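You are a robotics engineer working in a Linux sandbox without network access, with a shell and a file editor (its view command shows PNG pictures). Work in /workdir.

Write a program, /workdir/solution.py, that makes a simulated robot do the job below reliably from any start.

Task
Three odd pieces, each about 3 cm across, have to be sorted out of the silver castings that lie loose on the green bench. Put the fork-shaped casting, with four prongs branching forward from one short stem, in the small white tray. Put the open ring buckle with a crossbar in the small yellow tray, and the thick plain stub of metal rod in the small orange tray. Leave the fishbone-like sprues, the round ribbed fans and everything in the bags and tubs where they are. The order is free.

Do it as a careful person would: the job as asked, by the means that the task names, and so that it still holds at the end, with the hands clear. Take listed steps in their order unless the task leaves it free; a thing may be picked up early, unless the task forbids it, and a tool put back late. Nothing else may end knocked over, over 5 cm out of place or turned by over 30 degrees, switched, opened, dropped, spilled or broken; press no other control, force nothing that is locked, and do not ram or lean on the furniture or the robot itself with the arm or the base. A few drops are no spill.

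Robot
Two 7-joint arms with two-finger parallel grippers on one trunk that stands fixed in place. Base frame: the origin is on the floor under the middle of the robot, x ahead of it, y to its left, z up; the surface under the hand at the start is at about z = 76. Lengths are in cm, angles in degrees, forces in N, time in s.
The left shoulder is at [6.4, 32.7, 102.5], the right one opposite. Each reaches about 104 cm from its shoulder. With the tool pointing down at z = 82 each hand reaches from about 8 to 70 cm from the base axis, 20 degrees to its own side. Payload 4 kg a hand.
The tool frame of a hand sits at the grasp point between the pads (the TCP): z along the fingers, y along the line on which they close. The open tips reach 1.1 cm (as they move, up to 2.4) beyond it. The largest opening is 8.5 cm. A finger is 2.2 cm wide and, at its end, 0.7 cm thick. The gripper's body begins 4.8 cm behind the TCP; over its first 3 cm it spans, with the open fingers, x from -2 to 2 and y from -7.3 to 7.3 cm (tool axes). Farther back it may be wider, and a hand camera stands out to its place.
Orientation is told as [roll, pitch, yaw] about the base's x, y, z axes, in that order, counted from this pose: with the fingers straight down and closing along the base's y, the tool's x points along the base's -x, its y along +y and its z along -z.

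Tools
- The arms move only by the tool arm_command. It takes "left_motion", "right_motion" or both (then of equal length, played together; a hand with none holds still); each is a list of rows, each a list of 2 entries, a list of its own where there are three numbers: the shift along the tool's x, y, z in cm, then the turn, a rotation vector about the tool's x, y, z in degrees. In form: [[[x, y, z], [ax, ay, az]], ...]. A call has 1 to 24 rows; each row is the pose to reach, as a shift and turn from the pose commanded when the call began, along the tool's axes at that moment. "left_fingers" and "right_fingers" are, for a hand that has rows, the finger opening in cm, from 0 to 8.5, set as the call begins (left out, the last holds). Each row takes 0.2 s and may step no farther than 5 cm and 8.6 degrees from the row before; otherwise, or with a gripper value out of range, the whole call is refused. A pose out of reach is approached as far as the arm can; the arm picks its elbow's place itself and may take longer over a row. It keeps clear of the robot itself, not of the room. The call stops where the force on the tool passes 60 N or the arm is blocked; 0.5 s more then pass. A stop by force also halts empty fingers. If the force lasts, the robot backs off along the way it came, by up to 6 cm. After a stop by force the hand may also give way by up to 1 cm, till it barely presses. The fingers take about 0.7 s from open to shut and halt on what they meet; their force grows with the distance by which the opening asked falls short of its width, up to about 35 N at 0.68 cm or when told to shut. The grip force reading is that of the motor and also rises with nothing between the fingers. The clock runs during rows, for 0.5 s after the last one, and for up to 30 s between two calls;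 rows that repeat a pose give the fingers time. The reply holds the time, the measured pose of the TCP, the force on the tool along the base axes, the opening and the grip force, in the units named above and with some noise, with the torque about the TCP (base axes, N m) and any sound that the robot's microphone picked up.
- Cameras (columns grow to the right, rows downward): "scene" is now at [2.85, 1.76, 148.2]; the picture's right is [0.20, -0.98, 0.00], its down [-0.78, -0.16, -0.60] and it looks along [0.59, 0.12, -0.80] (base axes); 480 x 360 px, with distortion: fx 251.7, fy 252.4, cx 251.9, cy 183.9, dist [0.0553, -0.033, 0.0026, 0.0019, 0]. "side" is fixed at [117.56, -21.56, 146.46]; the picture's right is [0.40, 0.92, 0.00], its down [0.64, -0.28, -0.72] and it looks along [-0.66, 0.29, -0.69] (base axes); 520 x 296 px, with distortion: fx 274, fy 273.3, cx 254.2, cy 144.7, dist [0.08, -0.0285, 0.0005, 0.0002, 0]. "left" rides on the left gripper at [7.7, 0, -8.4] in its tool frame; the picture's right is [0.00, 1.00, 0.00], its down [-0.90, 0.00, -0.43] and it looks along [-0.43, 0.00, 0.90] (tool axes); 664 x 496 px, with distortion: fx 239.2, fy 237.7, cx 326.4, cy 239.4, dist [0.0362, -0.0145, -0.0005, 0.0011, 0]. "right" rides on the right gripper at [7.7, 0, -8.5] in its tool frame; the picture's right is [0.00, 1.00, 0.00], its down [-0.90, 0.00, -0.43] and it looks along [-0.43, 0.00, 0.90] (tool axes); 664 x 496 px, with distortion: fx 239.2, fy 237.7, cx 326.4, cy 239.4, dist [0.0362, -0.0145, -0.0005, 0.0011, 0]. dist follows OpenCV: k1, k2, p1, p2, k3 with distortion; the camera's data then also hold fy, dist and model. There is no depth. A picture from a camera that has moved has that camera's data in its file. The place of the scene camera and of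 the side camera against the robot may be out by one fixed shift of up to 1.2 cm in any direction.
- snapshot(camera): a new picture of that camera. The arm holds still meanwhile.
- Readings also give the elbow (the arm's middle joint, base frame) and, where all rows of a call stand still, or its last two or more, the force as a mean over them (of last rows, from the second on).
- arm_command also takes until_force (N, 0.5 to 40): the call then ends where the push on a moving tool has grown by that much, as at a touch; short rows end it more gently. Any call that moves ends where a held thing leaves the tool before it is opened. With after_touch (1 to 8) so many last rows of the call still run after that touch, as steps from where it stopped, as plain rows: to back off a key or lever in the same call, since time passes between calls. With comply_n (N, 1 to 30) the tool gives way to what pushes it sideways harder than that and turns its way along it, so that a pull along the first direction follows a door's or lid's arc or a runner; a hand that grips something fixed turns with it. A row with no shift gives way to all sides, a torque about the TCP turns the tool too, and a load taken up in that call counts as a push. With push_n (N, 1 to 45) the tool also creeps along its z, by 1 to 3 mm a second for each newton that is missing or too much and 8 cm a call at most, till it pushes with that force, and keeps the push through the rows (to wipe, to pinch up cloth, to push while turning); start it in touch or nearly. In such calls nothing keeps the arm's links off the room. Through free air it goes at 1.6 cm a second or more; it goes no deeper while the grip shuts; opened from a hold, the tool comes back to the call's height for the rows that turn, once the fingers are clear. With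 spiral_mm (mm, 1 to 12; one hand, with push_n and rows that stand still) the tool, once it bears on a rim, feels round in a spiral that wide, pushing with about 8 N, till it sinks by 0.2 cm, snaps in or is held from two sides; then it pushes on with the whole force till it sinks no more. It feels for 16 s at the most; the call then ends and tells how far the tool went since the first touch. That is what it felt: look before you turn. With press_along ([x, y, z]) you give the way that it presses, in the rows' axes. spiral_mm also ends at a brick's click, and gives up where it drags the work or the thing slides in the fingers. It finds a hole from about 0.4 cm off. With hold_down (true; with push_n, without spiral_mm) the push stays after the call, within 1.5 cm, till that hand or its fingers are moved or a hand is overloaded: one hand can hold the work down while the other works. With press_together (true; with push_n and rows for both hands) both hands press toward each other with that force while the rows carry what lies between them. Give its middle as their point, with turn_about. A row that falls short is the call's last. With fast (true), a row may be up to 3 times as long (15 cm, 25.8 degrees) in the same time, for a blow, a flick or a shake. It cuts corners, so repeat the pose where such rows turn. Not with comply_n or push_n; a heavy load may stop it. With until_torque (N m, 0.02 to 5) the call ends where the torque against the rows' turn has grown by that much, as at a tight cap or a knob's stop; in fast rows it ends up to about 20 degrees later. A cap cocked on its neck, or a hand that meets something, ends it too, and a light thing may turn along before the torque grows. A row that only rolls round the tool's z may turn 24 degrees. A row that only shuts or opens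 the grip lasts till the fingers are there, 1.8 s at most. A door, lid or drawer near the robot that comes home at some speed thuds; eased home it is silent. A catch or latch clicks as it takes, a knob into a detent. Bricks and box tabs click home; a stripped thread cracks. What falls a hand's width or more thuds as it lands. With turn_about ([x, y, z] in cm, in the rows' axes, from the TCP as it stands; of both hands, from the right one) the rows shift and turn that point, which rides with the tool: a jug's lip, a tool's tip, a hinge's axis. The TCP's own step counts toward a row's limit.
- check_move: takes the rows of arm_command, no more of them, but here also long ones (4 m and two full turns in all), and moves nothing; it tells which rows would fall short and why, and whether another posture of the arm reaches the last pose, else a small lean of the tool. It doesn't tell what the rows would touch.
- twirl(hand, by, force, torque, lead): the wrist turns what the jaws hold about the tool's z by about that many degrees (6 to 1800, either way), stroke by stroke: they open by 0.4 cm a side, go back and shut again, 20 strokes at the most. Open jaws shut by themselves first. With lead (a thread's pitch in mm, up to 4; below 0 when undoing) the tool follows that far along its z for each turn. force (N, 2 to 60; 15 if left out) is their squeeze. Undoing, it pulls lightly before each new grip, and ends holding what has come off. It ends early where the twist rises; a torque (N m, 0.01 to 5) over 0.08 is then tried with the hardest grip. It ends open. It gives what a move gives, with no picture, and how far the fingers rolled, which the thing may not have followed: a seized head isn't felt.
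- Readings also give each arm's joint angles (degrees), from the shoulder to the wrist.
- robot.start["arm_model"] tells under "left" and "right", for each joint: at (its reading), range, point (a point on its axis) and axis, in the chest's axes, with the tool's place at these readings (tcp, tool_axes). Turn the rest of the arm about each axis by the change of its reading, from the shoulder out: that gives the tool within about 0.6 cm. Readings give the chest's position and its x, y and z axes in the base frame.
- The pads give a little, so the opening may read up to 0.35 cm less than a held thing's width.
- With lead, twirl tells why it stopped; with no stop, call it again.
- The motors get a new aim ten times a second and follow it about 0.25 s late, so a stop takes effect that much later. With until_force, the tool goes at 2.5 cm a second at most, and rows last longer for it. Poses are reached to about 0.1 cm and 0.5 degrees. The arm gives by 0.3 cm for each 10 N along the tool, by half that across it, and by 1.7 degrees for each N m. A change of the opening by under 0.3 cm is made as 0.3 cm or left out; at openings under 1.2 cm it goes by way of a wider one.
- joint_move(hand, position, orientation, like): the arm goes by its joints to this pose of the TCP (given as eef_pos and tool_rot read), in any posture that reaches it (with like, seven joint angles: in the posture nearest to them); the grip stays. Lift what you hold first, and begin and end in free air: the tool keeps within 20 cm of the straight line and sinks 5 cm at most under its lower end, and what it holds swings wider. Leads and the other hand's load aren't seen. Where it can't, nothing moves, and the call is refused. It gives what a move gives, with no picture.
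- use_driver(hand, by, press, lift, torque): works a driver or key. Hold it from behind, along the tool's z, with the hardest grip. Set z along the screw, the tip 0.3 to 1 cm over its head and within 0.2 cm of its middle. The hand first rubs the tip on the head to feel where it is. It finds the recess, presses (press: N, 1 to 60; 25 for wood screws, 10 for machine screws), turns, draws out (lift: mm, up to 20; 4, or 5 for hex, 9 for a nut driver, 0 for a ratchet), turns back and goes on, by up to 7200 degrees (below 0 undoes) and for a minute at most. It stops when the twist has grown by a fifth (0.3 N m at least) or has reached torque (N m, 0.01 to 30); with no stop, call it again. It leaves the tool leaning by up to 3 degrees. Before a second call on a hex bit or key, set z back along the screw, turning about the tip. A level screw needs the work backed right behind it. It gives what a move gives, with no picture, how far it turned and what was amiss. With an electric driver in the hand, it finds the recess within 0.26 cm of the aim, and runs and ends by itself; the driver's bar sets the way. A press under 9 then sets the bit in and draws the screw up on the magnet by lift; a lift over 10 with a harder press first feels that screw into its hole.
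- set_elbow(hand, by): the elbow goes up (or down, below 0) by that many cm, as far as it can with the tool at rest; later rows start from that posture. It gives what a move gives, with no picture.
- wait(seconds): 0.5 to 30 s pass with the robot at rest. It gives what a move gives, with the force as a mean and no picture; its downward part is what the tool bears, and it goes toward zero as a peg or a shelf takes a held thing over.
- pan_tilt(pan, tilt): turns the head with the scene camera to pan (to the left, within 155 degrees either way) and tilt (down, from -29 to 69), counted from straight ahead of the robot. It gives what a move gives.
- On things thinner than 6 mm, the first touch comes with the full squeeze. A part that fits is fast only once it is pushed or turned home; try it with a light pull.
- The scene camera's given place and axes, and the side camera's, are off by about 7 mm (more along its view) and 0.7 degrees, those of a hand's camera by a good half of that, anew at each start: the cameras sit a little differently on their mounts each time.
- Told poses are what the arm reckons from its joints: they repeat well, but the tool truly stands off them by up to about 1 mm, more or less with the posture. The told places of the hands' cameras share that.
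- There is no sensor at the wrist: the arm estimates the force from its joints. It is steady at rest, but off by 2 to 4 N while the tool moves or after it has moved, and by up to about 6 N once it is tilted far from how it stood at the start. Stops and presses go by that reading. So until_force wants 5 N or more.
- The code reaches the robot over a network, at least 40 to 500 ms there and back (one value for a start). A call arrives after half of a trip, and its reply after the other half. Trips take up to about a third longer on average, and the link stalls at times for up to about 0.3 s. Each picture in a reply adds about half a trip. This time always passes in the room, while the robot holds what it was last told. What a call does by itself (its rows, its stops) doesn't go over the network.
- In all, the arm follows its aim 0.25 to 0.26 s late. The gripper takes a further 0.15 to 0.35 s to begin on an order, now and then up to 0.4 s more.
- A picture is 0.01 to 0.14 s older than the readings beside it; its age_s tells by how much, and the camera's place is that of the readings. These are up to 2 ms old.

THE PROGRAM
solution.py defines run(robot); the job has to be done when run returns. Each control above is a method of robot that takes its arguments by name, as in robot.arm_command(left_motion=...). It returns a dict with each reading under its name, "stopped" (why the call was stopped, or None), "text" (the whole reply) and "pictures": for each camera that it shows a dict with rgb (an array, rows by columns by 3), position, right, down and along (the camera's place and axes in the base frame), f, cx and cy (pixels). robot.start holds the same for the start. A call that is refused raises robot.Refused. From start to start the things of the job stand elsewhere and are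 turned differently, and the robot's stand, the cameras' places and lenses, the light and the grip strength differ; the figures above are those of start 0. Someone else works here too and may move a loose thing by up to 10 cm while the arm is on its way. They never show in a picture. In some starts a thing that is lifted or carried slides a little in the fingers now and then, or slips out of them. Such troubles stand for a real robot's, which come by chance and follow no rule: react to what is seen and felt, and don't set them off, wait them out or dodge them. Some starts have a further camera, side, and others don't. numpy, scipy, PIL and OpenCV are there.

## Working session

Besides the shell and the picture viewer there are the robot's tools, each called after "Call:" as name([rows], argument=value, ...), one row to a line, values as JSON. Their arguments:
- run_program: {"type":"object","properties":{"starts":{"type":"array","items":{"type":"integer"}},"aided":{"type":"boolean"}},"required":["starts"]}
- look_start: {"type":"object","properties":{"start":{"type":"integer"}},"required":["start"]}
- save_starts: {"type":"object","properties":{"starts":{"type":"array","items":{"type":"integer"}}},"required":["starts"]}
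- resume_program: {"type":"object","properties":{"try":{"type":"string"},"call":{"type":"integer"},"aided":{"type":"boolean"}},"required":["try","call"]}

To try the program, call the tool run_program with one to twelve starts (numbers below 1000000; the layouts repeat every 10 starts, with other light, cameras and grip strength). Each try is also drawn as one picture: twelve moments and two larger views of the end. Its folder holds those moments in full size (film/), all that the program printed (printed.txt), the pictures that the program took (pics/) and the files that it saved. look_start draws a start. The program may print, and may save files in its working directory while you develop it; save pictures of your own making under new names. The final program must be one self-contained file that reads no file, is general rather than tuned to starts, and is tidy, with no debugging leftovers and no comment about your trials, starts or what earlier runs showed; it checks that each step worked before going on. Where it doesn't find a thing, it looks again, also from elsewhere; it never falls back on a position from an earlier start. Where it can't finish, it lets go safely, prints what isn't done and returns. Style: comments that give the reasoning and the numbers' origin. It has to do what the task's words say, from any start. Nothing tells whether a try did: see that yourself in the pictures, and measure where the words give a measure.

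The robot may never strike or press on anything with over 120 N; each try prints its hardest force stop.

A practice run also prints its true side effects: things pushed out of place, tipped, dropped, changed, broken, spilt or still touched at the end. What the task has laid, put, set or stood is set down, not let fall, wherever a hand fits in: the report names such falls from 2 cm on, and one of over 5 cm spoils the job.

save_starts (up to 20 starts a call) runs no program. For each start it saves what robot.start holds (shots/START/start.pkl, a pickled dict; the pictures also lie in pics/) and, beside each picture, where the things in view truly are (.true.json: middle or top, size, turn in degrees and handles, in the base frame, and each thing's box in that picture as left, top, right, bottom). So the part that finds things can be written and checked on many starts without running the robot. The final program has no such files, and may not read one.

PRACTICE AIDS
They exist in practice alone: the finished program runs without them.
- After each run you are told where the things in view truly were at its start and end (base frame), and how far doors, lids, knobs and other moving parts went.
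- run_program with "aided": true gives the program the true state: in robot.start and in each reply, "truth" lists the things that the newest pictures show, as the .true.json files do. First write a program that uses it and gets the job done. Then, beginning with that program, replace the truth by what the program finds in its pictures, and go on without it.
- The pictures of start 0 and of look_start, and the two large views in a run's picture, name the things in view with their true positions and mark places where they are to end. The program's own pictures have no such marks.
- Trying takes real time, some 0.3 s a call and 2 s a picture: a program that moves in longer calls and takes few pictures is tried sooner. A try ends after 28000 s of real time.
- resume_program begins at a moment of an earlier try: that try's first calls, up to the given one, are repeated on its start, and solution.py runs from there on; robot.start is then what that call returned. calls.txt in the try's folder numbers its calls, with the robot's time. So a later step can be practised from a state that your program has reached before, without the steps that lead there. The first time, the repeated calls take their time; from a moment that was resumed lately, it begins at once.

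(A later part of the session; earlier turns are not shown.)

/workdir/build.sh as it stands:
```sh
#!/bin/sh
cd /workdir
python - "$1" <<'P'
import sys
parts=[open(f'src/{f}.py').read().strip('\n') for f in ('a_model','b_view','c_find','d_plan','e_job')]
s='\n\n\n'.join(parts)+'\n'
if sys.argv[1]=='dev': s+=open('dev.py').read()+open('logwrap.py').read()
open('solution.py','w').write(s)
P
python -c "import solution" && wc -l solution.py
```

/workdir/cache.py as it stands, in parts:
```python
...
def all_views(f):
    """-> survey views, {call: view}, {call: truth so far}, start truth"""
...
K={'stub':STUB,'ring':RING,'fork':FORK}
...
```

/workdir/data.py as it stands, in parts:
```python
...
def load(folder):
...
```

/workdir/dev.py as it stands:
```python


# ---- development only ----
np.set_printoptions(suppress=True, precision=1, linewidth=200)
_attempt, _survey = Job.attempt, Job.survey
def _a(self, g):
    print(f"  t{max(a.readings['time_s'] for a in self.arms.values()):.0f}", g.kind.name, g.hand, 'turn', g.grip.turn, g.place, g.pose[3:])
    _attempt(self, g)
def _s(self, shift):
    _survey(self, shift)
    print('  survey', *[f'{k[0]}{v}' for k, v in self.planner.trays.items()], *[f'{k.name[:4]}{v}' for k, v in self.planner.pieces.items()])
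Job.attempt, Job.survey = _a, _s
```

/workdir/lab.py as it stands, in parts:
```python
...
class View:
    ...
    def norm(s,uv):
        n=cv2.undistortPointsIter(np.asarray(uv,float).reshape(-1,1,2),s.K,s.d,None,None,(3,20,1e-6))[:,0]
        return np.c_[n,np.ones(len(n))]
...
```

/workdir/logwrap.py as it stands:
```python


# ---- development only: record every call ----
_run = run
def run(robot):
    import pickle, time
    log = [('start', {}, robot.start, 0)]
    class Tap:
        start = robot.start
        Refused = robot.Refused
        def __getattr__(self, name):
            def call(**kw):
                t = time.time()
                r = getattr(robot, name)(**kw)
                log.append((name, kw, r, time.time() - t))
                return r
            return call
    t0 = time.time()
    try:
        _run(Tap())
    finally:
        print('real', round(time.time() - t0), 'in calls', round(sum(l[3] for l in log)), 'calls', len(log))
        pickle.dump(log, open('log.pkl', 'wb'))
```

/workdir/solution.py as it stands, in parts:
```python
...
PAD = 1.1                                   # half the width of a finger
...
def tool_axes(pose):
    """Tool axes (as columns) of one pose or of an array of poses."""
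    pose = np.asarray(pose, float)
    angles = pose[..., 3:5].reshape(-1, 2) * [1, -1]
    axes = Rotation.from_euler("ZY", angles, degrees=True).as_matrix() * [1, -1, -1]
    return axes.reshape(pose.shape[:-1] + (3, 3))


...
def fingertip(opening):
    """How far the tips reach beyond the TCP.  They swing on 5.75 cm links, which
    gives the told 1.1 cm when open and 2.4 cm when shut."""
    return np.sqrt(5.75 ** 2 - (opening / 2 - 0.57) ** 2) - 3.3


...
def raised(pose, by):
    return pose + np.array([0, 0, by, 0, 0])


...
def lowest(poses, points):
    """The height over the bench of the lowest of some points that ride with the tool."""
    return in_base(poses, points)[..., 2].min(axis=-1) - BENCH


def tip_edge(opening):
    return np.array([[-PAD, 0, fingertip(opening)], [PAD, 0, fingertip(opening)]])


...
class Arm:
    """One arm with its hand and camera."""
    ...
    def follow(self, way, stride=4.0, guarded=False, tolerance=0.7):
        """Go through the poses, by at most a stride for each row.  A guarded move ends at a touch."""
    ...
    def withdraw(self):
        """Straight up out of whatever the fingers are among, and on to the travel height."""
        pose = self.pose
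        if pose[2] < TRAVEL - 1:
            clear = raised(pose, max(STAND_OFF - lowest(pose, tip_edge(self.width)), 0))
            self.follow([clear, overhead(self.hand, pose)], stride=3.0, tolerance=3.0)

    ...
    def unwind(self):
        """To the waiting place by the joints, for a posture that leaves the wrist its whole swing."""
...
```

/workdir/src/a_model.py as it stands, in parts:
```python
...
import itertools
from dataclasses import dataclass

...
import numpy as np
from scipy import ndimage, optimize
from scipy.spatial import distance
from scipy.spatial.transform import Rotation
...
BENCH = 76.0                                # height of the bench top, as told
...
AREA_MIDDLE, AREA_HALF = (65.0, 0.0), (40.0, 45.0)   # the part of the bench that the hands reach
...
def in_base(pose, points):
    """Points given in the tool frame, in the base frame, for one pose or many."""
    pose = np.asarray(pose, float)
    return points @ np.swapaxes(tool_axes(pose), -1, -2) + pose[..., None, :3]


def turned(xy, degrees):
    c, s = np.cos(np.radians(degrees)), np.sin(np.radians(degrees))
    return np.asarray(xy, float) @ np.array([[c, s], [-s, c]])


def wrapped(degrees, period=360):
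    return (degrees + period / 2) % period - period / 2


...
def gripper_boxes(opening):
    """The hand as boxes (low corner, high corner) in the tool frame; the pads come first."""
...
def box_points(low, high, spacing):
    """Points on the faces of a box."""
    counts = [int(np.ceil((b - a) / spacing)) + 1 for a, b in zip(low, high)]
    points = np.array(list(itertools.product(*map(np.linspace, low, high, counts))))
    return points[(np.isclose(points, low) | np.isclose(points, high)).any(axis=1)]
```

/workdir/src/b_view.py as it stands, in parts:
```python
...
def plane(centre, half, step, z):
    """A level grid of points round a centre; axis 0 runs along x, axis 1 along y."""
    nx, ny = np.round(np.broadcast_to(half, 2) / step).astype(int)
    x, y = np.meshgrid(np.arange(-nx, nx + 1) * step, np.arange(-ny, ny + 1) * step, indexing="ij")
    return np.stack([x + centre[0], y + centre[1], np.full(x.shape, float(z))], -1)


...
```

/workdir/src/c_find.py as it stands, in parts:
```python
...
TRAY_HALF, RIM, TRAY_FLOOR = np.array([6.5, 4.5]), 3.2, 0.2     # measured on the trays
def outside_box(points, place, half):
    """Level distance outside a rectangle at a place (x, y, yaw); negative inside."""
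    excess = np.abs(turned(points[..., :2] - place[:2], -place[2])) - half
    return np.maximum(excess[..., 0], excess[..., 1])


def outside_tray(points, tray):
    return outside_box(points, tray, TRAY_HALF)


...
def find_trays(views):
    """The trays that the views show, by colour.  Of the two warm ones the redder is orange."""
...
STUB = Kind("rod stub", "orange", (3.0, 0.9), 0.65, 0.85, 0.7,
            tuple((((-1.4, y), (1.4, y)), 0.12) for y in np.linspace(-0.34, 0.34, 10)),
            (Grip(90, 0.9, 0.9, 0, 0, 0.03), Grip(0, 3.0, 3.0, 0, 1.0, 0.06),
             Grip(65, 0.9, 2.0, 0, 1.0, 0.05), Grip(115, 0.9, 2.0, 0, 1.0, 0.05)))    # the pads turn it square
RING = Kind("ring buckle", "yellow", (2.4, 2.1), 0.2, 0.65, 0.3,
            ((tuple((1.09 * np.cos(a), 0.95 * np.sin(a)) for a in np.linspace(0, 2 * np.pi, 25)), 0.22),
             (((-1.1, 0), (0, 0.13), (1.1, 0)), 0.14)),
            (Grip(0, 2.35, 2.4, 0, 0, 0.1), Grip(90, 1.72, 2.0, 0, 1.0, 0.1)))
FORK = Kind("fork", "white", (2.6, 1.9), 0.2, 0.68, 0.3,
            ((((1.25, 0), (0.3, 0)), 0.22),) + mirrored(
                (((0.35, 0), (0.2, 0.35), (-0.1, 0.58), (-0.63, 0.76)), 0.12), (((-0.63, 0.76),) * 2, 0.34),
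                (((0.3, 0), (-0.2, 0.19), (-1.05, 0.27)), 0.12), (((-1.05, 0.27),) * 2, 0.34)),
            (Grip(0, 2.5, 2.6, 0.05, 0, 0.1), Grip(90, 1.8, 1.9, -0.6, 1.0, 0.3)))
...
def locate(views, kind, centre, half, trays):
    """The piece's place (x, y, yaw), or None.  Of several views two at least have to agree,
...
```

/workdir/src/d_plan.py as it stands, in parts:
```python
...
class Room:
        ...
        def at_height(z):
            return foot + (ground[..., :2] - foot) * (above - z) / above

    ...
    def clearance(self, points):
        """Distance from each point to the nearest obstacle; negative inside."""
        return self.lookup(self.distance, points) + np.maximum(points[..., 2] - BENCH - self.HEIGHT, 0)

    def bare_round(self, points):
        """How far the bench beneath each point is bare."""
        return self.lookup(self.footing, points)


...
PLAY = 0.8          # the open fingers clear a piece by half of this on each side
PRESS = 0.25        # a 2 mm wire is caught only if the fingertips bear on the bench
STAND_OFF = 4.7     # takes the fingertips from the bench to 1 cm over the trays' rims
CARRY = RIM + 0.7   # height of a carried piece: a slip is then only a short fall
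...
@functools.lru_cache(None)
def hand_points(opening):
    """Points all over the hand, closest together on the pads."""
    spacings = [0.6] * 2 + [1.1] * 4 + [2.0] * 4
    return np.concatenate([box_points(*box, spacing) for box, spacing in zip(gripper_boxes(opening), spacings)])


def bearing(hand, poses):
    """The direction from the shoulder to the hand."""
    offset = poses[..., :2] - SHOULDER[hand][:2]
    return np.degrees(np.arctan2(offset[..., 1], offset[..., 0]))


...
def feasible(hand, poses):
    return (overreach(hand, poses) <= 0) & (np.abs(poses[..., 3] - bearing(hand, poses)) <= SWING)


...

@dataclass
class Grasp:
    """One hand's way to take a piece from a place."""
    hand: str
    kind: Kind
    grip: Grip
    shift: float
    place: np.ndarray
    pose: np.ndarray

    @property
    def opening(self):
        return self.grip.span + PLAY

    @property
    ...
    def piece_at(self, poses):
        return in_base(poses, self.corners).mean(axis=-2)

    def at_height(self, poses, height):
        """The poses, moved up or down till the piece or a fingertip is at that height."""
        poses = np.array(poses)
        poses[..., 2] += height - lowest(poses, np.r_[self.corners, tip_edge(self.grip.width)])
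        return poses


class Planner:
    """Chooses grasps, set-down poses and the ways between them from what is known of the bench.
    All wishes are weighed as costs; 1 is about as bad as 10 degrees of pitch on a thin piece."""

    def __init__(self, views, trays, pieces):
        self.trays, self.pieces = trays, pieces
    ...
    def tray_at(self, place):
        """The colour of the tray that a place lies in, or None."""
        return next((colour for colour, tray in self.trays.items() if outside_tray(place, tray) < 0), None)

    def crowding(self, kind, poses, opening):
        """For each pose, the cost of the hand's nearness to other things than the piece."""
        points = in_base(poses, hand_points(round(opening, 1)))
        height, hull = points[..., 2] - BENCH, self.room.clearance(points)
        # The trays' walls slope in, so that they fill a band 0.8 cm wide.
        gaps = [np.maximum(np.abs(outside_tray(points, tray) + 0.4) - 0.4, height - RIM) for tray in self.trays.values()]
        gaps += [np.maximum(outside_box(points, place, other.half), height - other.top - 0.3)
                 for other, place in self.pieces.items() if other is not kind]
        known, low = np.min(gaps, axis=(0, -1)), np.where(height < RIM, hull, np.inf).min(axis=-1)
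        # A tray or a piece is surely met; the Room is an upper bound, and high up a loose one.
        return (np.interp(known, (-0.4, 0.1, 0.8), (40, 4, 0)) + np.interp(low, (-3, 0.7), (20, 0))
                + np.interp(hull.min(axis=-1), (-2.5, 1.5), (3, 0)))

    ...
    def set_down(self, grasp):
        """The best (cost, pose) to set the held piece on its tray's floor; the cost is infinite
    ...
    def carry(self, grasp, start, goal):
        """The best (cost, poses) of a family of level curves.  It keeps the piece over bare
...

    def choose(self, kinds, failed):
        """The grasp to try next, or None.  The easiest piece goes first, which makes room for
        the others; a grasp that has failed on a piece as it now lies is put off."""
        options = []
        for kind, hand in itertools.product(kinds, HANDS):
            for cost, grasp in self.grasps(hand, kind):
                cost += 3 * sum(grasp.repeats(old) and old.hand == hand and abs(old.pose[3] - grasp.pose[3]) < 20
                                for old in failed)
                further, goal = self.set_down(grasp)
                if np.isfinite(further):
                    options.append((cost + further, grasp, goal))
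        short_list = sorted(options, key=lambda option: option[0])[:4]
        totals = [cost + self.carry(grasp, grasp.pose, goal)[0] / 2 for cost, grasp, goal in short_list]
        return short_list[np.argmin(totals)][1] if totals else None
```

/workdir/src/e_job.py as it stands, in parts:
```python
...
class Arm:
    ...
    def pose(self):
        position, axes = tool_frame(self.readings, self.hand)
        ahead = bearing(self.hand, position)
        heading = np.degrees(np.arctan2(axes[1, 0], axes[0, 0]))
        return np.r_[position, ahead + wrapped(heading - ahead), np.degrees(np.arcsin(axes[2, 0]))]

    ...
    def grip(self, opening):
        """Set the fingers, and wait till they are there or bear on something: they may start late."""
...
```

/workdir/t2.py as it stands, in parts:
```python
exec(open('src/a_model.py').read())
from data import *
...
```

View /workdir/view/m.png

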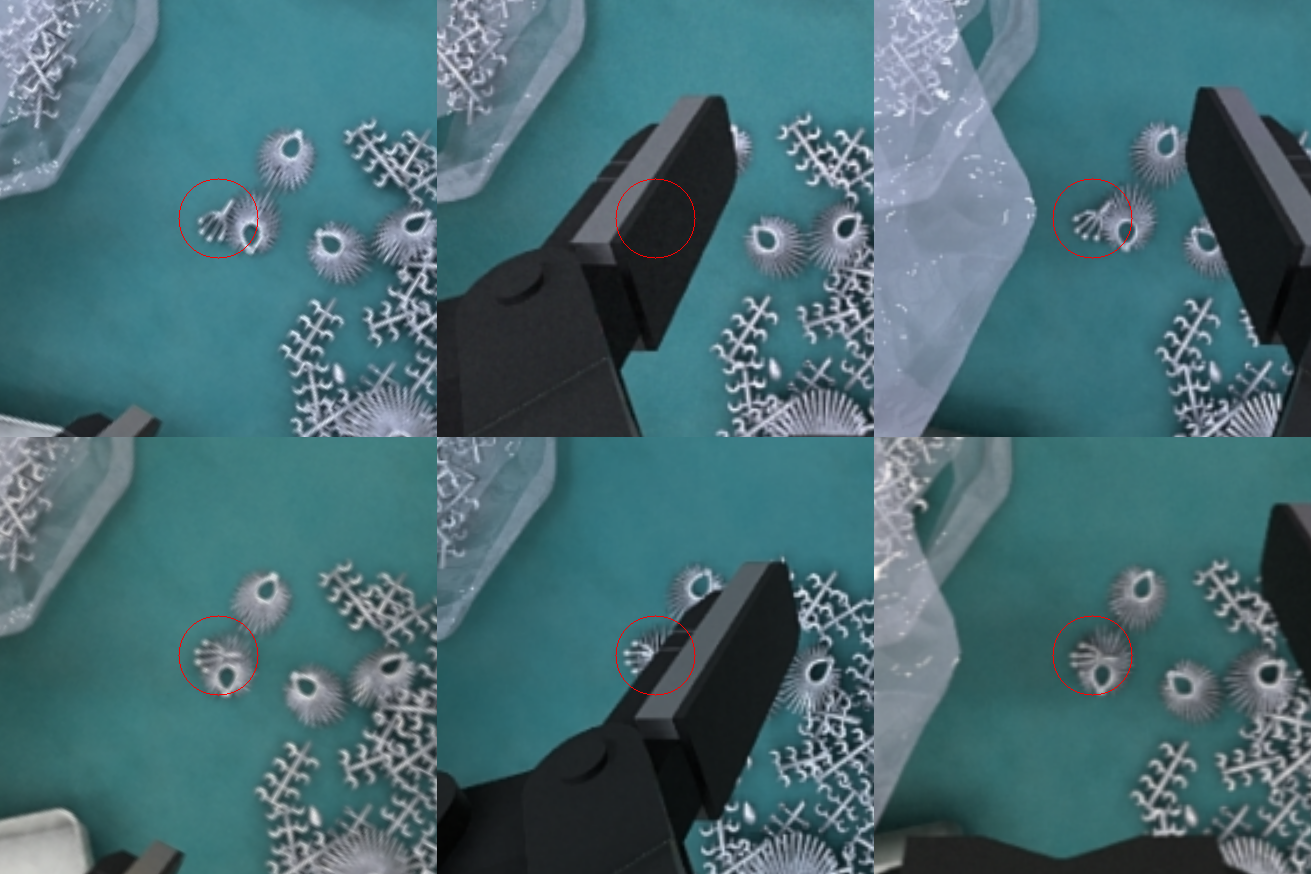

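```bash
cd /workdir && cat > t26.py <<'P'
exec(open('cache.py').read())
def planner_of(f):
    S,V,TT,T=all_views(f)
    if not os.path.exists(f+'/found.pkl'):
        trays=find_trays(S); pickle.dump((trays,{n:locate(S,k,AREA_MIDDLE,AREA_HALF,trays) for n,k in K.items()}),open(f+'/found.pkl','wb'))
    trays,P=pickle.load(open(f+'/found.pkl','rb'))
    return Planner(S,trays,{K[n]:p for n,p in P.items() if p is not None}),S,V,TT,T
SC=8
def draw(pl,S):
    R=pl.room; solid=R.distance<0; top=np.where(solid.any(-1),solid.shape[-1]-solid[...,::-1].argmax(-1),0)*.5
    im=cv2.applyColorMap((top/15*255).astype(np.uint8),cv2.COLORMAP_TURBO)//2; im[top==0]=0
    im[R.footing==0]+=70
    im=cv2.resize(im,None,fx=SC/2,fy=SC/2,interpolation=cv2.INTER_NEAREST)
    g=cv2.resize(plane(AREA_MIDDLE,AREA_HALF,.5,BENCH),None,fx=SC/2,fy=SC/2)
    for t in pl.trays.values(): im[np.abs(outside_tray(g,t))<.1]=255
    for k,p in pl.pieces.items(): im[(np.abs(turned(g[...,:2]-p[:2],-p[2]))<k.half).all(-1)]=200
    px=lambda p:np.round((p[...,1::-1]-R.corner[1::-1])*SC+SC/4).astype(np.int32)
    return im,px
def hand(im,px,q,opening,col,boxes=(0,1,6,7,9)):
    for b in gripper_boxes(opening)[list(boxes)]: cv2.polylines(im,[cv2.convexHull(px(in_base(q,box_points(*b,9))))],True,col,1)
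def crop(im): return im[::-1,::-1][110:-30,110:-190]
if __name__=='__main__':
  ims=[]
  for f in sys.argv[1:]:
    pl,S,V,TT,T=planner_of(f); im,px=draw(pl,S)
    for k,col in ((FORK,(255,255,255)),(RING,(0,255,255)),(STUB,(0,140,255))):
        t=time.time(); G=pl.choose([k],[]); t1=time.time(); c,goal=pl.set_down(G); cc,way=pl.carry(G,G.pose,goal); P=G.piece_at(way)
        cv2.polylines(im,[px(P)],False,col,1)
        print(f[5:],k.name[:4],G.hand,G.grip.turn,f'{t1-t:.1f}s {time.time()-t1:.1f}s cost {cc:.1f}',G.pose[3:],goal[3:],len(way))
        if k is FORK:
            for q in way[::4]: hand(im,px,q,2,col,(6,7))
            np.set_printoptions(precision=1)
            print('  bare',pl.room.bare_round(P)); print('  hull',pl.room.clearance(in_base(way,hand_points(2.))).min(-1)); print('  head',way[:,3].round(),way[:,4].round())
    ims.append(crop(im))
  while len(ims)%3: ims.append(ims[0]*0)
  cv2.imwrite('view/m.png',np.vstack([np.hstack(ims[i:i+3]) for i in range(0,len(ims),3)]))
P
sed -i '1i import time' t26.py; python t26.py runs/010_start35 runs/010_start43 runs/010_start32 runs/010_start40 runs/010_start48 runs/010_start36
```

```text
010_start35 fork left 0 2.9s 0.6s cost 5.8 [-96.   0.] [-156.    0.] 16
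  bare [3.4 4.1 3.5 2.5 1.4 0.8 1.  2.3 4.  5.6 6.5 7.8 9.3 8.4 6.9 5.5]
  hull [-0.4 -0.2 -0.   0.6  1.4  1.6  2.   2.8  2.8  2.7  2.4  2.1  1.7  1.9  2.2  2.7]
  head [ -96. -100. -104. -108. -112. -116. -120. -124. -128. -132. -136. -140. -144. -148. -152. -156.] [0. 0. 0. 0. 0. 0. 0. 0. 0. 0. 0. 0. 0. 0. 0. 0.]
010_start35 ring right 0 1.2s 0.2s cost 1.3 [-0. 10.] [-0. 14.] 8
010_start35 rod  right 90 2.0s 0.4s cost 2.0 [-92.  12.] [ 4. 12.] 18
010_start43 fork left 90 2.0s 0.5s cost 6.4 [-79.   0.] [-91.   0.] 19
  bare [4.1 4.6 5.5 5.3 3.5 2.2 1.5 0.6 0.  0.7 2.2 4.  5.3 6.3 7.7 9.3 8.5 7.2 6. ]
  hull [ 1.6  1.7  2.1  2.4  2.8  2.7  2.4  1.9  2.   2.1  2.   1.9  1.7  1.6  1.4  1.4  0.5 -0.8 -0.5]
  head [-79. -80. -81. -82. -84. -84. -85. -86. -87. -88. -88. -89. -89. -90. -90. -90. -91. -91. -91.] [0. 0. 0. 0. 0. 0. 0. 0. 0. 0. 0. 0. 0. 0. 0. 0. 0. 0. 0.]
010_start43 ring left 0 1.5s 0.3s cost 0.4 [-79.   8.] [-19.  20.] 12
010_start43 rod  right 90 1.4s 0.3s cost 0.8 [-17.   4.] [7. 8.] 10
010_start32 fork left 0 2.1s 0.5s cost 6.3 [-2.  0.] [-26.   0.] 18
  bare [7.  5.  3.  1.2 0.  0.1 1.1 0.8 1.5 2.2 2.5 3.2 4.7 6.3 7.6 8.7 7.8 6.2]
  hull [2.2 1.4 1.  1.2 1.4 1.4 1.6 1.8 2.  1.9 1.8 2.3 2.1 1.6 1.1 0.4 0.4 0. ]
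  head [ -2.  -2.  -3.  -3.  -4.  -5.  -6.  -7.  -8.  -9. -11. -13. -14. -16. -19. -21. -23. -26.] [0. 0. 0. 0. 0. 0. 0. 0. 0. 0. 0. 0. 0. 0. 0. 0. 0. 0.]
010_start32 ring right 0 1.5s 0.2s cost 1.5 [22.  4.] [22. 10.] 6
010_start32 rod  right 90 1.9s 0.2s cost 0.3 [-71.  10.] [-95.   6.] 8
010_start40 fork left 0 1.9s 0.4s cost 5.4 [-96.   0.] [-132.    0.] 16
  bare [2.8 3.9 3.9 3.  1.8 0.7 1.2 2.3 4.  5.3 6.2 7.6 8.1 6.9 5.9 5.4]
  hull [-0.3  0.1  0.1  0.6  1.   1.3  1.5  1.7  1.7  1.8  1.8  1.8  1.9  2.2  3.1  2.9]
  head [ -96.  -96.  -97.  -98.  -99. -101. -103. -105. -107. -110. -113. -116. -120. -123. -128. -132.] [0. 0. 0. 0. 0. 0. 0. 0. 0. 0. 0. 0. 0. 0. 0. 0.]
010_start40 ring left 0 0.9s 0.2s cost 0.3 [-4.  8.] [ 8. 24.] 7
010_start40 rod  left 115 1.9s 0.3s cost 0.9 [-63.   4.] [-27.  28.] 14
010_start48 fork right 0 2.0s 0.5s cost 4.6 [-19.   8.] [-7.  8.] 19
  bare [6.1 4.7 3.6 2.9 1.6 0.1 0.  0.  0.  1.1 2.8 2.1 2.6 3.8 4.9 5.9 7.4 7.7 6.4]
  hull [5.6 4.9 3.9 3.  1.9 1.3 1.  1.  1.1 1.6 1.6 2.  2.2 2.7 2.7 2.3 2.5 1.8 1.4]
  head [-19. -18. -17. -16. -14. -14. -13. -12. -11. -10. -10.  -9.  -9.  -8.  -8.  -8.  -7.  -7.  -7.] [8. 8. 8. 8. 8. 8. 8. 8. 8. 8. 8. 8. 8. 8. 8. 8. 8. 8. 8.]
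010_start48 ring left 0 0.3s 0.2s cost 1.3 [-36.  24.] [-12.  28.] 8
010_start48 rod  right 65 1.5s 0.3s cost 3.1 [63. 32.] [63. 32.] 14
010_start36 fork left 90 2.6s 0.7s cost 4.3 [19.  0.] [-101.    0.] 22
  bare [5.5 4.1 2.7 1.4 0.5 0.2 0.9 1.3 0.6 0.7 1.2 1.9 1.8 2.  2.1 2.8 3.8 5.  6.4 7.5 6.3 5. ]
  hull [1.6 1.6 1.6 1.7 1.6 1.1 1.  1.  1.3 1.4 1.8 1.3 1.1 1.7 2.4 2.9 3.5 3.2 2.6 2.1 1.4 1.4]
  head [  19.    8.   -2.  -11.  -21.  -29.  -37.  -45.  -52.  -59.  -65.  -71.  -76.  -81.  -85.  -89.  -92.  -95.  -97.  -99. -100. -101.] [0. 0. 0. 0. 0. 0. 0. 0. 0. 0. 0. 0. 0. 0. 0. 0. 0. 0. 0. 0. 0. 0.]
010_start36 ring right 0 1.5s 0.4s cost 1.0 [127.   0.] [67. 12.] 12
010_start36 rod  right 90 2.5s 0.4s cost 1.9 [90.  2.] [102.   2.] 10
```

View /workdir/view/m.png

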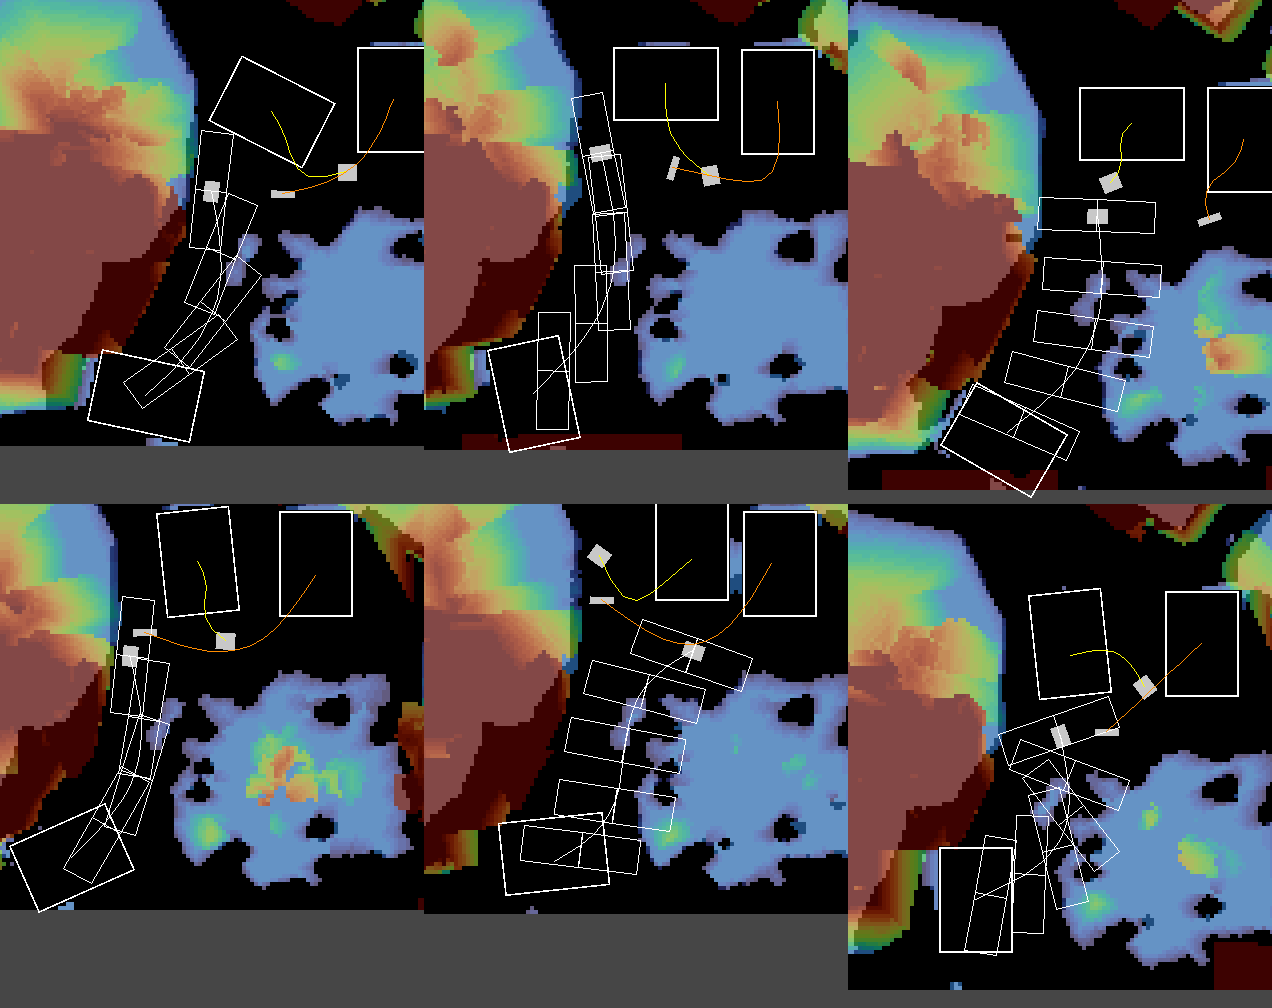

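```bash
cd /workdir && cat > exp4.py <<'P'


def run(robot):
    np.set_printoptions(suppress=True, precision=2, linewidth=200)
    arm = Arm(robot, "right"); left = Arm(robot, "left")
    left.unwind(); arm.unwind()
    names = {RING: 'ring buckle', FORK: 'four-prong sprue', STUB: 'runner stub'}
    def truth(kind):
        for t in robot.snapshot(camera="scene").get("truth", []) + robot.snapshot(camera="right").get("truth", []):
            if t['name'] == names[kind]: return np.r_[t['centre'], t['yaw'], t.get('tilt', 0)]
    arm.follow([(62, -5, 97, 0, 25)], tolerance=3)
    arm.grip(0.0)
    for kind, heading, pitch, back, depth, move in (
            (RING, 0, 10, 0.6, 0.3, (0, -3)), (RING, 0, 24, 0.7, 0.3, (-2.5, 0)), (RING, 60, 40, 0.3, 0.3, (0, -3)),
            (FORK, 0, 0, 1.5, 0.3, (1.5, 2)), (FORK, 0, 24, 0.5, 0.3, (0, -3)),
            (STUB, 0, 0, 1.1, 0.3, (2, 2)), (STUB, 0, 24, 0.0, 0.3, (-1, 3)), (STUB, 20, 24, 0.0, 0.3, (-3, -1))):
        p = truth(kind)
        pose = np.r_[0, 0, 0, heading, pitch].astype(float)
        corner = tool_axes(pose) @ [-PAD, 0, fingertip(0)]
        pose[:2] = p[:2] - turned((back, 0), heading) - corner[:2]
        pose[2] = kind.top - depth - lowest(pose, tip_edge(0))
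        try:
            arm.follow([raised(pose, 4.0)], stride=3)
            f0 = np.array(arm.readings['right_force'])
            arm.follow([raised(pose, 0.8)], stride=1.0, guarded=True)
            arm.follow([pose], stride=0.3, guarded=True)
            f1 = np.array(arm.readings['right_force']) - f0; dz = arm.pose[2] - pose[2]
            end = pose + np.r_[move, 0, 0, 0]
            arm.follow([end], stride=0.5)
            f2 = np.array(arm.readings['right_force']) - f0
            arm.follow([raised(end, 4.0)], stride=1.5)
        except Setback as s:
            print(s); arm.withdraw(); continue
        q = truth(kind)
        print(kind.name, heading, pitch, back, 'asked', move, 'got', q - p, 'F', f1, f2, f'dz {dz:.2f}', arm.width)
    arm.withdraw()
P
./build.sh && cat exp4.py >> solution.py
```

```text
1017 solution.py
```

Call:
run_program(starts=[42], aided=true)

```text
start 42: the program ran to its end; ended at 109 s after 77 calls; force stops 0; side effects: none; picture: runs/011_start42/film.png
truly, at the start (base frame, cm): four-prong sprue middle [64.4, 0.3, 76.2], turned 90.0 degrees; sorting tray middle [36.7, 12.1, 77.6], turned -119.0 degrees; runner stub middle [64.0, -13.7, 76.3], turned 109.0 degrees; sorting tray middle [74.0, -18.0, 77.6], turned 0.0 degrees; ring buckle middle [68.6, -1.4, 76.2], turned 113.0 degrees; sorting tray middle [76.0, -4.0, 77.6], turned -90.0 degrees; large fan pendant middle [53.4, 23.5, 79.1], turned -88.0 degrees; large fan pendant middle [57.3, 26.0, 80.2], turned 123.0 degrees; large fan pendant middle [53.7, 23.7, 78.7], turned 63.0 degrees; large fan pendant middle [53.5, 23.9, 78.4], turned 41.0 degrees; large fan pendant middle [53.1, 23.6, 78.0], turned 131.0 degrees; large fan pendant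 middle [53.5, 23.8, 77.6], turned -84.0 degrees; large fan pendant middle [60.5, 28.5, 80.6], turned 30.0 degrees; large fan pendant middle [53.4, 23.7, 77.3], turned 103.0 degrees; large fan pendant middle [60.2, 27.4, 79.8], turned 29.0 degrees; large fan pendant middle [53.5, 23.7, 76.9], turned 0.0 degrees
truly, at the end (base frame, cm): four-prong sprue middle [64.4, 0.3, 76.2], turned 89.0 degrees; sorting tray middle [36.7, 12.1, 77.6], turned -119.0 degrees; runner stub middle [61.3, -7.0, 76.3], turned 114.0 degrees; sorting tray middle [74.0, -18.0, 77.6], turned 0.0 degrees; ring buckle middle [68.6, -1.4, 76.2], turned 116.0 degrees; sorting tray middle [76.0, -4.0, 77.6], turned -90.0 degrees; short hoop sprue middle [56.0, -6.7, 76.8], turned -33.0 degrees; hoop sprue middle [56.4, -12.0, 77.1], turned 177.0 degrees; short hoop sprue middle [54.6, -10.2, 76.6], turned 176.0 degrees; hoop sprue middle [56.1, -4.8, 76.4], turned -144.0 degrees; short hoop sprue middle [52.7, -9.8, 76.9], turned -28.0 degrees; short hoop sprue middle [54.8, -7.7, 76.2], turned -58.0 degrees; stud sprue middle [59.3, -14.1, 76.6], turned -121.0 degrees; long stud sprue middle [57.5, -13.9, 76.6], turned 167.0 degrees; hoop sprue middle [56.5, -12.5, 76.2], turned -83.0 degrees; small fan pendant middle [51.6, -6.2, 76.8], turned -49.0 degrees
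ring buckle 0 10 0.6 asked (0, -3) got [0. 0. 0. 0. 0.] F [0.4 1.5 3.1] [1.1 2.5 2.2] dz 0.25 0.0
ring buckle 0 24 0.7 asked (-2.5, 0) got [0. 0. 0. 0. 0.] F [-0.2  0.   3.2] [2.9 1.2 2.5] dz 0.22 0.0
ring buckle 60 40 0.3 asked (0, -3) got [0. 0. 0. 3. 0.] F [-1.1  0.   4.6] [0.4 4.8 5.2] dz 0.38 0.0
fork 0 0 1.5 asked (1.5, 2) got [ 0.  0.  0. -2.  0.] F [-1.5  0.5  3.9] [-2.6  0.5  4.2] dz 0.28 0.0
fork 0 24 0.5 asked (0, -3) got [0. 0. 0. 1. 0.] F [-0.8 -1.   4. ] [-0.7  1.5  3.1] dz 0.23 0.0
rod stub 0 0 1.1 asked (2, 2) got [-2.7  6.7  0.   5.   0. ] F [-0.7 -0.5  0.1] [-0.4 -1.5  0.5] dz -0.03 0.0
rod stub 0 24 0.0 asked (-1, 3) got [0. 0. 0. 0. 0.] F [-0.6 -1.3  3.2] [-1.4  0.  -0.3] dz 0.13 0.0
rod stub 20 24 0.0 asked (-3, -1) got [0. 0. 0. 0. 0.] F [-0.1 -0.4  2.9] [-0.7 -0.2  0.2] dz 0.14 0.0
```

```bash
cd /workdir && cp -r src src_v1 && python - <<'P'
p='src/a_model.py'; s=open(p).read()
s=s.replace('''from scipy import ndimage, optimize
''','''from scipy import ndimage, optimize, sparse
from scipy.sparse import csgraph
''')
s=s.replace("from dataclasses import dataclass","from dataclasses import dataclass, replace")
open(p,'w').write(s)

p='src/d_plan.py'; s=open(p).read()
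s=s.replace('''def hand_points(opening):
    """Points all over the hand, closest together on the pads."""
    spacings = [0.6] * 2 + [1.1] * 4 + [2.0] * 4
''','''def hand_points(opening, finest=0.6):
    """Points all over the hand, closest together on the pads."""
    spacings = np.maximum([0.6] * 2 + [1.1] * 4 + [2.0] * 4, finest)
''')
s=s.replace('''@dataclass
class Grasp:
    """One hand's way to take a piece from a place."""
    hand: str
    kind: Kind
    grip: Grip
    shift: float
    place: np.ndarray
    pose: np.ndarray

    @property
    def opening(self):
        return self.grip.span + PLAY
''','''def cheapest_way(costs, first, last):
    """The cells from first to last in a lattice over x, y, heading and pitch."""
    moves = np.array([(1, 0, 0, 0), (0, 1, 0, 0), (1, 1, 0, 0), (1, -1, 0, 0), (0, 0, 1, 0), (0, 0, 0, 1)])
    fenced = np.pad(costs, 1, constant_values=1e6)
    flat, jumps = fenced.ravel(), moves @ fenced.strides // fenced.itemsize
    lengths = np.linalg.norm(moves * (1, 1, 2, 2), axis=1)      # a step of turn takes the longer
    graph = sparse.diags([length * (flat[:-jump] + flat[jump:]) for length, jump in zip(lengths, jumps)], jumps)
    node, end = (np.ravel_multi_index(cell + 1, fenced.shape) for cell in (first, last))
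    onward, nodes = csgraph.dijkstra(graph, directed=False, indices=end, return_predecessors=True)[1], [node]
    while nodes[-1] != end:
        nodes.append(onward[nodes[-1]])
    return tuple(index - 1 for index in np.unravel_index(nodes, fenced.shape))


@dataclass
class Grasp:
    """One hand's way to take a piece from a place."""
    hand: str
    kind: Kind
    grip: Grip
    shift: float            # of the piece from the pads' middle toward one of their edges
    place: np.ndarray
    pose: np.ndarray
    slide: float = 0.0      # the fingers come down so far ahead of the pose, and slide in level

    @property
    def opening(self):
        return self.grip.span + PLAY

    @property
    def entry(self):
        return self.pose + np.r_[turned((self.slide, 0), self.pose[3]), 0, 0, 0]
''')
s=s.replace('''        poses[..., 2] += height - lowest(poses, np.r_[self.corners, tip_edge(self.grip.width)])
        return poses
''','''        poses[..., 2] += height - lowest(poses, np.r_[self.corners, tip_edge(self.grip.width)])
        return poses

    def holding_at(self, places, headings, pitches, height):
        """The poses that hold the piece at that height, for each place, heading and pitch."""
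        turns = self.at_height([[(0.0, 0, 0, heading, pitch) for pitch in pitches] for heading in headings], height)
        turns[..., :2] -= self.piece_at(turns)[..., :2]
        return turns + (places @ np.eye(2, 5))[..., None, None, :]
''')
a=s.index('    def crowding(self'); b=s.index('    def choose(self')
s=s[:a]+'''    def gap(self, kind, poses, opening, inside):
        """For each pose, how far the hand is from the other pieces and the trays' walls.  Inside
        names the tray that it works in, if any; its walls slope in by 0.8 cm."""
        points = in_base(poses, hand_points(round(opening, 1)))
        height = points[..., 2] - BENCH
        gaps = [np.maximum(-0.8 - outside_tray(points, tray) if colour == inside else outside_tray(points, tray), height - RIM)
                for colour, tray in self.trays.items()]
        gaps += [np.maximum(outside_box(points, place, other.half), height - other.top - 0.3)
                 for other, place in self.pieces.items() if other is not kind]
        return np.min(gaps, axis=(0, -1))

    def crowding(self, kind, poses, opening, inside):
        """For each pose, the cost of the hand's nearness to other things than the piece.
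        The Room is an upper bound, and high up a loose one, so there it counts for less."""
        points = in_base(poses, hand_points(round(opening, 1)))
        hull = self.room.clearance(points)
        low = np.where(points[..., 2] < BENCH + RIM, hull, np.inf).min(axis=-1)
        return (np.interp(self.gap(kind, poses, opening, inside), (-3, 0.8), (22, 0))
                + np.interp(low, (-3, 0.7), (20, 0)) + np.interp(hull.min(axis=-1), (-2.5, 1.5), (3, 0)))

    def grasp(self, hand, kind, grip, heading, pitch, shift):
        """The grasp with that grip and pitch whose heading lies nearest to the one given."""
        place = self.pieces[kind]
        pose = np.r_[0, 0, 0, heading + wrapped(place[2] + grip.turn + 90 - heading, 180), pitch]
        # Pitched pads reach down to the piece only near their lower corner, the nearer the
        # thinner the piece is.
        from_corner = min(PAD, 0.15 + 0.25 * kind.top / np.tan(np.radians(max(abs(pitch), 1))))
        contact = tool_axes(pose) @ [np.sign(pitch) * (from_corner - PAD) + shift, 0, fingertip(grip.width)]
        pose[:2] = place[:2] + turned((grip.along, 0), place[2]) - contact[:2]
        pose[2] = (TRAY_FLOOR if self.tray_at(place) else 0) - PRESS - lowest(pose, tip_edge(grip.span + PLAY))
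        return Grasp(hand, kind, grip, shift, place, pose)

    def with_entry(self, grasp):
        """Beside a tray the fingers would land on its rim.  They then come down clear of it and
        slide in, which at the worst nudges the tray.  Gives the added cost and the grasp."""
        options = [replace(grasp, slide=slide) for slide in np.arange(-5, 5.1, 0.5)]
        entries = np.array([option.entry for option in options])
        gaps = self.gap(grasp.kind, entries, grasp.opening, self.tray_at(grasp.place))
        costs = np.interp(gaps, (-0.4, 0.1, 0.5), (40, 1, 0)) + [0.3 * bool(o.slide) + 0.5 * abs(o.slide) for o in options]
        costs += np.interp(self.room.bare_round(in_base(entries, tip_edge(0))).min(axis=-1), (0, 1.5), (2, 0))
        return costs.min(), options[costs.argmin()]

    def grasps(self, hand, kind):
        """For each grip and each of its two headings, the best (cost, grasp)."""
        variants = [(pitch, 0) for pitch in range(-12, 41, 2)] + [(0, shift) for shift in (-0.7, -0.35, 0.35, 0.7)]
        for grip, side in itertools.product(kind.grips, (-90, 90)):
            heading = bearing(hand, self.pieces[kind]) + side
            options = [self.grasp(hand, kind, grip, heading, *variant) for variant in variants]
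            options = [option for option in options if feasible(hand, option.pose)]
            if options:
                poses = np.array([option.pose for option in options])
                descent = np.array([raised(poses, by) for by in (0, STAND_OFF, 10)])
                costs = self.crowding(kind, descent, grip.span + PLAY, self.tray_at(self.pieces[kind])).max(axis=0)
                costs += [grip.cost + grip.per_pitch * abs(o.pose[4]) + 2 * o.shift ** 2 for o in options]
                further, grasp = self.with_entry(options[costs.argmin()])
                yield costs.min() + further, grasp

    def set_down(self, grasp):
        """The best (cost, pose) to set the held piece on its tray's floor; the cost is infinite
        where the hand cannot reach the tray."""
        tray = self.trays[grasp.kind.tray]
        spots = np.array(list(itertools.product((-3, -1.5, 0, 1.5, 3), (-1, 0, 1))))
        poses = grasp.holding_at(tray[:2] + turned(spots, tray[2]), grasp.pose[3] + np.arange(-180, 181, 12),
                                 np.arange(-12, 45, 2), TRAY_FLOOR)
        # The piece lies flat as long as the pitch stays as it was, and safest in the middle.
        costs = np.abs(poses - grasp.pose)[..., 3:] @ [0.004, 0.05] + 0.25 * np.linalg.norm(spots, axis=1)[:, None, None]
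        costs[~feasible(grasp.hand, poses)] = np.inf
        # For each spot and heading, only the cheapest pitch is held against the surroundings.
        poses = np.take_along_axis(poses, costs.argmin(axis=2)[..., None, None], 2).reshape(-1, 5)
        costs = costs.min(axis=2).ravel()
        within = np.isfinite(costs)
        if within.any():
            costs[within] += self.crowding(grasp.kind, poses[within], grasp.grip.width + PLAY, grasp.kind.tray)
        return costs.min(), poses[costs.argmin()]

    def carry(self, grasp, start, goal):
        """The poses of a level way, just over the trays' rims.  It keeps the piece over open
        bench, where it can be taken up again if it slips, and turns and leans the hand to pass
        what stands beside that."""
        ends = np.array([np.r_[grasp.piece_at(pose)[:2], pose[3:]] for pose in (start, goal)])
        step, margin = np.array([1, 1, 15, 10]), np.array([6, 6, 90, 20])
        corner = ends.min(axis=0) - margin
        xs, ys, headings, pitches = map(np.arange, corner, ends.max(axis=0) + margin + step / 2, step)
        places = np.stack(np.meshgrid(xs, ys, indexing="ij"), -1)
        poses = grasp.holding_at(places, headings, pitches, CARRY)
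        hand = in_base(poses[0, 0], hand_points(grasp.grip.width, 2.9)) - [*places[0, 0], 0]
        offsets = (places @ np.eye(2, 3))[:, :, None, None]
        clear = np.stack([self.room.clearance(offsets + points).min(axis=-1) for points in hand], axis=2)
        room = self.room.bare_round(places @ np.eye(2, 3))
        for colour, tray in self.trays.items():
            edge = outside_tray(places, tray)
            room = np.where(edge < 0, -2 * edge if colour == grasp.kind.tray else 0, np.minimum(room, edge))
        for other, place in self.pieces.items():
            if other is not grasp.kind:
                room = np.minimum(room, outside_box(places, place, other.half) + 1)
        # A fallen piece and a finger beside it take up 3.5 cm.
        costs = (np.interp(room, (1.5, 3.5, 6), (1.0, 0.25, 0.1))[..., None, None] + np.interp(clear, (-2, 0.3, 1.5), (6, 0.6, 0))
                 + 0.004 * np.abs(poses[..., 4] - grasp.pose[4]) + 10 * ~(feasible(grasp.hand, poses) & (poses[..., 4] < 46)))
        way = poses[cheapest_way(costs, *np.round((ends - corner) / step).astype(int))]
        way = ndimage.gaussian_filter1d(np.r_[[start], way[1:-1], [goal]], 1.2, axis=0, mode="nearest")
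        return grasp.at_height(np.r_[way[3:-2:3], [goal]], CARRY)

'''+s[b:]
a=s.index('                further, goal = self.set_down(grasp)')
s=s[:a]+'''                options.append((cost + self.set_down(grasp)[0], grasp))
        cost, grasp = min(options, key=lambda option: option[0], default=(np.inf, None))
        return grasp if np.isfinite(cost) else None
'''
open(p,'w').write(s)
s=open('t26.py').read()
s=s.replace("cc,way=pl.carry(G,G.pose,goal)","way=np.r_[[G.at_height(G.pose,CARRY)],pl.carry(G,G.pose,goal)]").replace("cost {cc:.1f}","slide {G.slide}").replace("way[::4]","way[::2]")
open('t26.py','w').write(s)
P
python t26.py runs/010_start35 runs/010_start43 runs/010_start32 runs/010_start40 runs/010_start48 runs/010_start36
```

```text
010_start35 fork left 0 0.5s 2.0s slide 0.0 [-96.   0.] [-156.    0.] 14
  bare [3.4 5.8 5.  4.2 4.4 4.6 5.1 5.6 6.  7.7 8.7 7.1 6.5 5.5]
  hull [-0.4  1.4  3.1  3.2  2.1  2.   2.9  3.4  2.3  2.2  3.1  2.8  2.8  2.7]
  head [ -96.  -96. -106. -111. -111. -111. -111. -111. -111. -111. -111. -113. -136. -156.] [  0.  -1. -12. -20. -20. -20. -20. -17.  -3.  -0.   0.   0.   0.   0.]
010_start35 ring right 0 0.3s 0.9s slide 0.0 [-0. 10.] [-0. 14.] 5
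010_start35 rod  right 90 0.9s 1.9s slide 0.0 [-92.  12.] [ 4. 12.] 8
010_start43 fork left 90 0.4s 1.9s slide 0.0 [-79.   0.] [-91.   0.] 12
  bare [4.1 6.1 5.9 4.7 4.5 3.3 3.4 4.5 5.5 6.8 9.2 6. ]
  hull [ 1.6  3.1  2.6  2.   2.3  1.5  1.3  1.8  2.2  2.   1.  -0.5]
  head [-79. -86. -91. -91. -91. -91. -91. -91. -91. -91. -91. -91.] [  0.  -0.  -3. -10. -10. -10. -10. -10.  -3.  -0.   0.   0.]
010_start43 ring left 0 0.4s 1.3s slide 0.0 [-79.   8.] [-19.  20.] 7
010_start43 rod  right 90 0.6s 1.2s slide 0.0 [-17.   4.] [7. 8.] 8
010_start32 fork left 0 0.8s 2.3s slide 0.0 [-2.  0.] [-26.   0.] 17
  bare [7.  5.2 4.9 5.3 5.1 4.2 4.5 3.8 4.8 6.1 6.7 6.  5.6 6.2 7.8 6.8 6.2]
  hull [2.2 2.1 3.3 2.5 3.1 2.1 2.2 1.8 1.8 2.5 2.9 2.3 1.8 2.  1.6 0.3 0. ]
  head [  -2.  -16.  -50.  -72.  -99. -101. -101. -101. -101. -101.  -99.  -76.  -51.  -28.  -26.  -26.  -26.] [  0.   0.   0.  -0.  -7. -11. -19. -20. -20. -19. -11. -10. -10. -10. -10.  -9.   0.]
010_start32 ring right 0 0.4s 0.7s slide 0.0 [22.  4.] [22. 10.] 4
010_start32 rod  right 90 1.0s 0.7s slide 0.0 [109. -10.] [109. -10.] 4
010_start40 fork left 0 0.5s 1.7s slide 0.0 [-96.   0.] [-132.    0.] 12
  bare [2.8 4.2 4.3 4.4 4.1 4.2 4.2 5.7 8.3 6.5 6.2 5.4]
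  hull [-0.3  1.9  2.6  1.9  2.   2.6  2.5  2.9  2.3  2.7  3.   2.9]
  head [ -96. -102. -102. -102. -102. -102. -102. -102. -102. -104. -126. -132.] [  0.  -9. -17. -20. -20. -19. -11. -10. -10.  -7.  -0.   0.]
010_start40 ring left 0 0.2s 1.0s slide 0.0 [-4.  8.] [ 8. 24.] 5
010_start40 rod  left 115 0.3s 2.0s slide 0.0 [-63.   4.] [-27.  28.] 11
010_start48 fork right 0 0.4s 2.4s slide 0.0 [-19.   8.] [-7.  8.] 17
  bare [6.1 5.8 5.6 5.3 5.8 5.7 4.5 3.8 3.3 3.5 4.7 6.7 7.2 7.5 8.2 8.4 6.4]
  hull [5.6 5.1 4.7 4.6 5.  3.2 2.3 1.8 1.4 1.6 2.  3.3 4.6 4.8 2.1 2.9 1.4]
  head [-19.  26.  54.  56.  56.  56.  56.  56.  56.  56.  56.  56.  56.  56.  39.   3.  -7.] [ 8.  8. 11. 18. 18. 21. 28. 28. 28. 28. 28. 28. 28. 25. 18. 15.  8.]
010_start48 ring left 0 0.1s 0.7s slide 0.0 [-36.  24.] [-12.  28.] 7
010_start48 rod  right 65 0.2s 1.2s slide 0.0 [63. 32.] [63. 32.] 10
010_start36 fork left 90 0.6s 2.8s slide 0.0 [19.  0.] [-101.    0.] 13
  bare [5.5 5.  5.  5.1 4.4 4.2 4.4 4.4 5.3 7.  6.3 5.5 5. ]
  hull [1.6 2.2 3.5 3.8 3.2 2.9 2.3 1.9 2.7 3.5 2.5 1.9 1.4]
  head [  19.  -26.  -56.  -85. -101. -101. -101. -101. -101. -101. -101. -101. -101.] [  0.   0.  -0.  -1.  -9. -17. -20. -20. -20. -20. -13.  -7.   0.]
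010_start36 ring right 0 0.5s 1.6s slide 0.0 [127.   0.] [67. 12.] 6
010_start36 rod  right 90 1.2s 1.2s slide 0.0 [90.  2.] [102.   2.] 7
```

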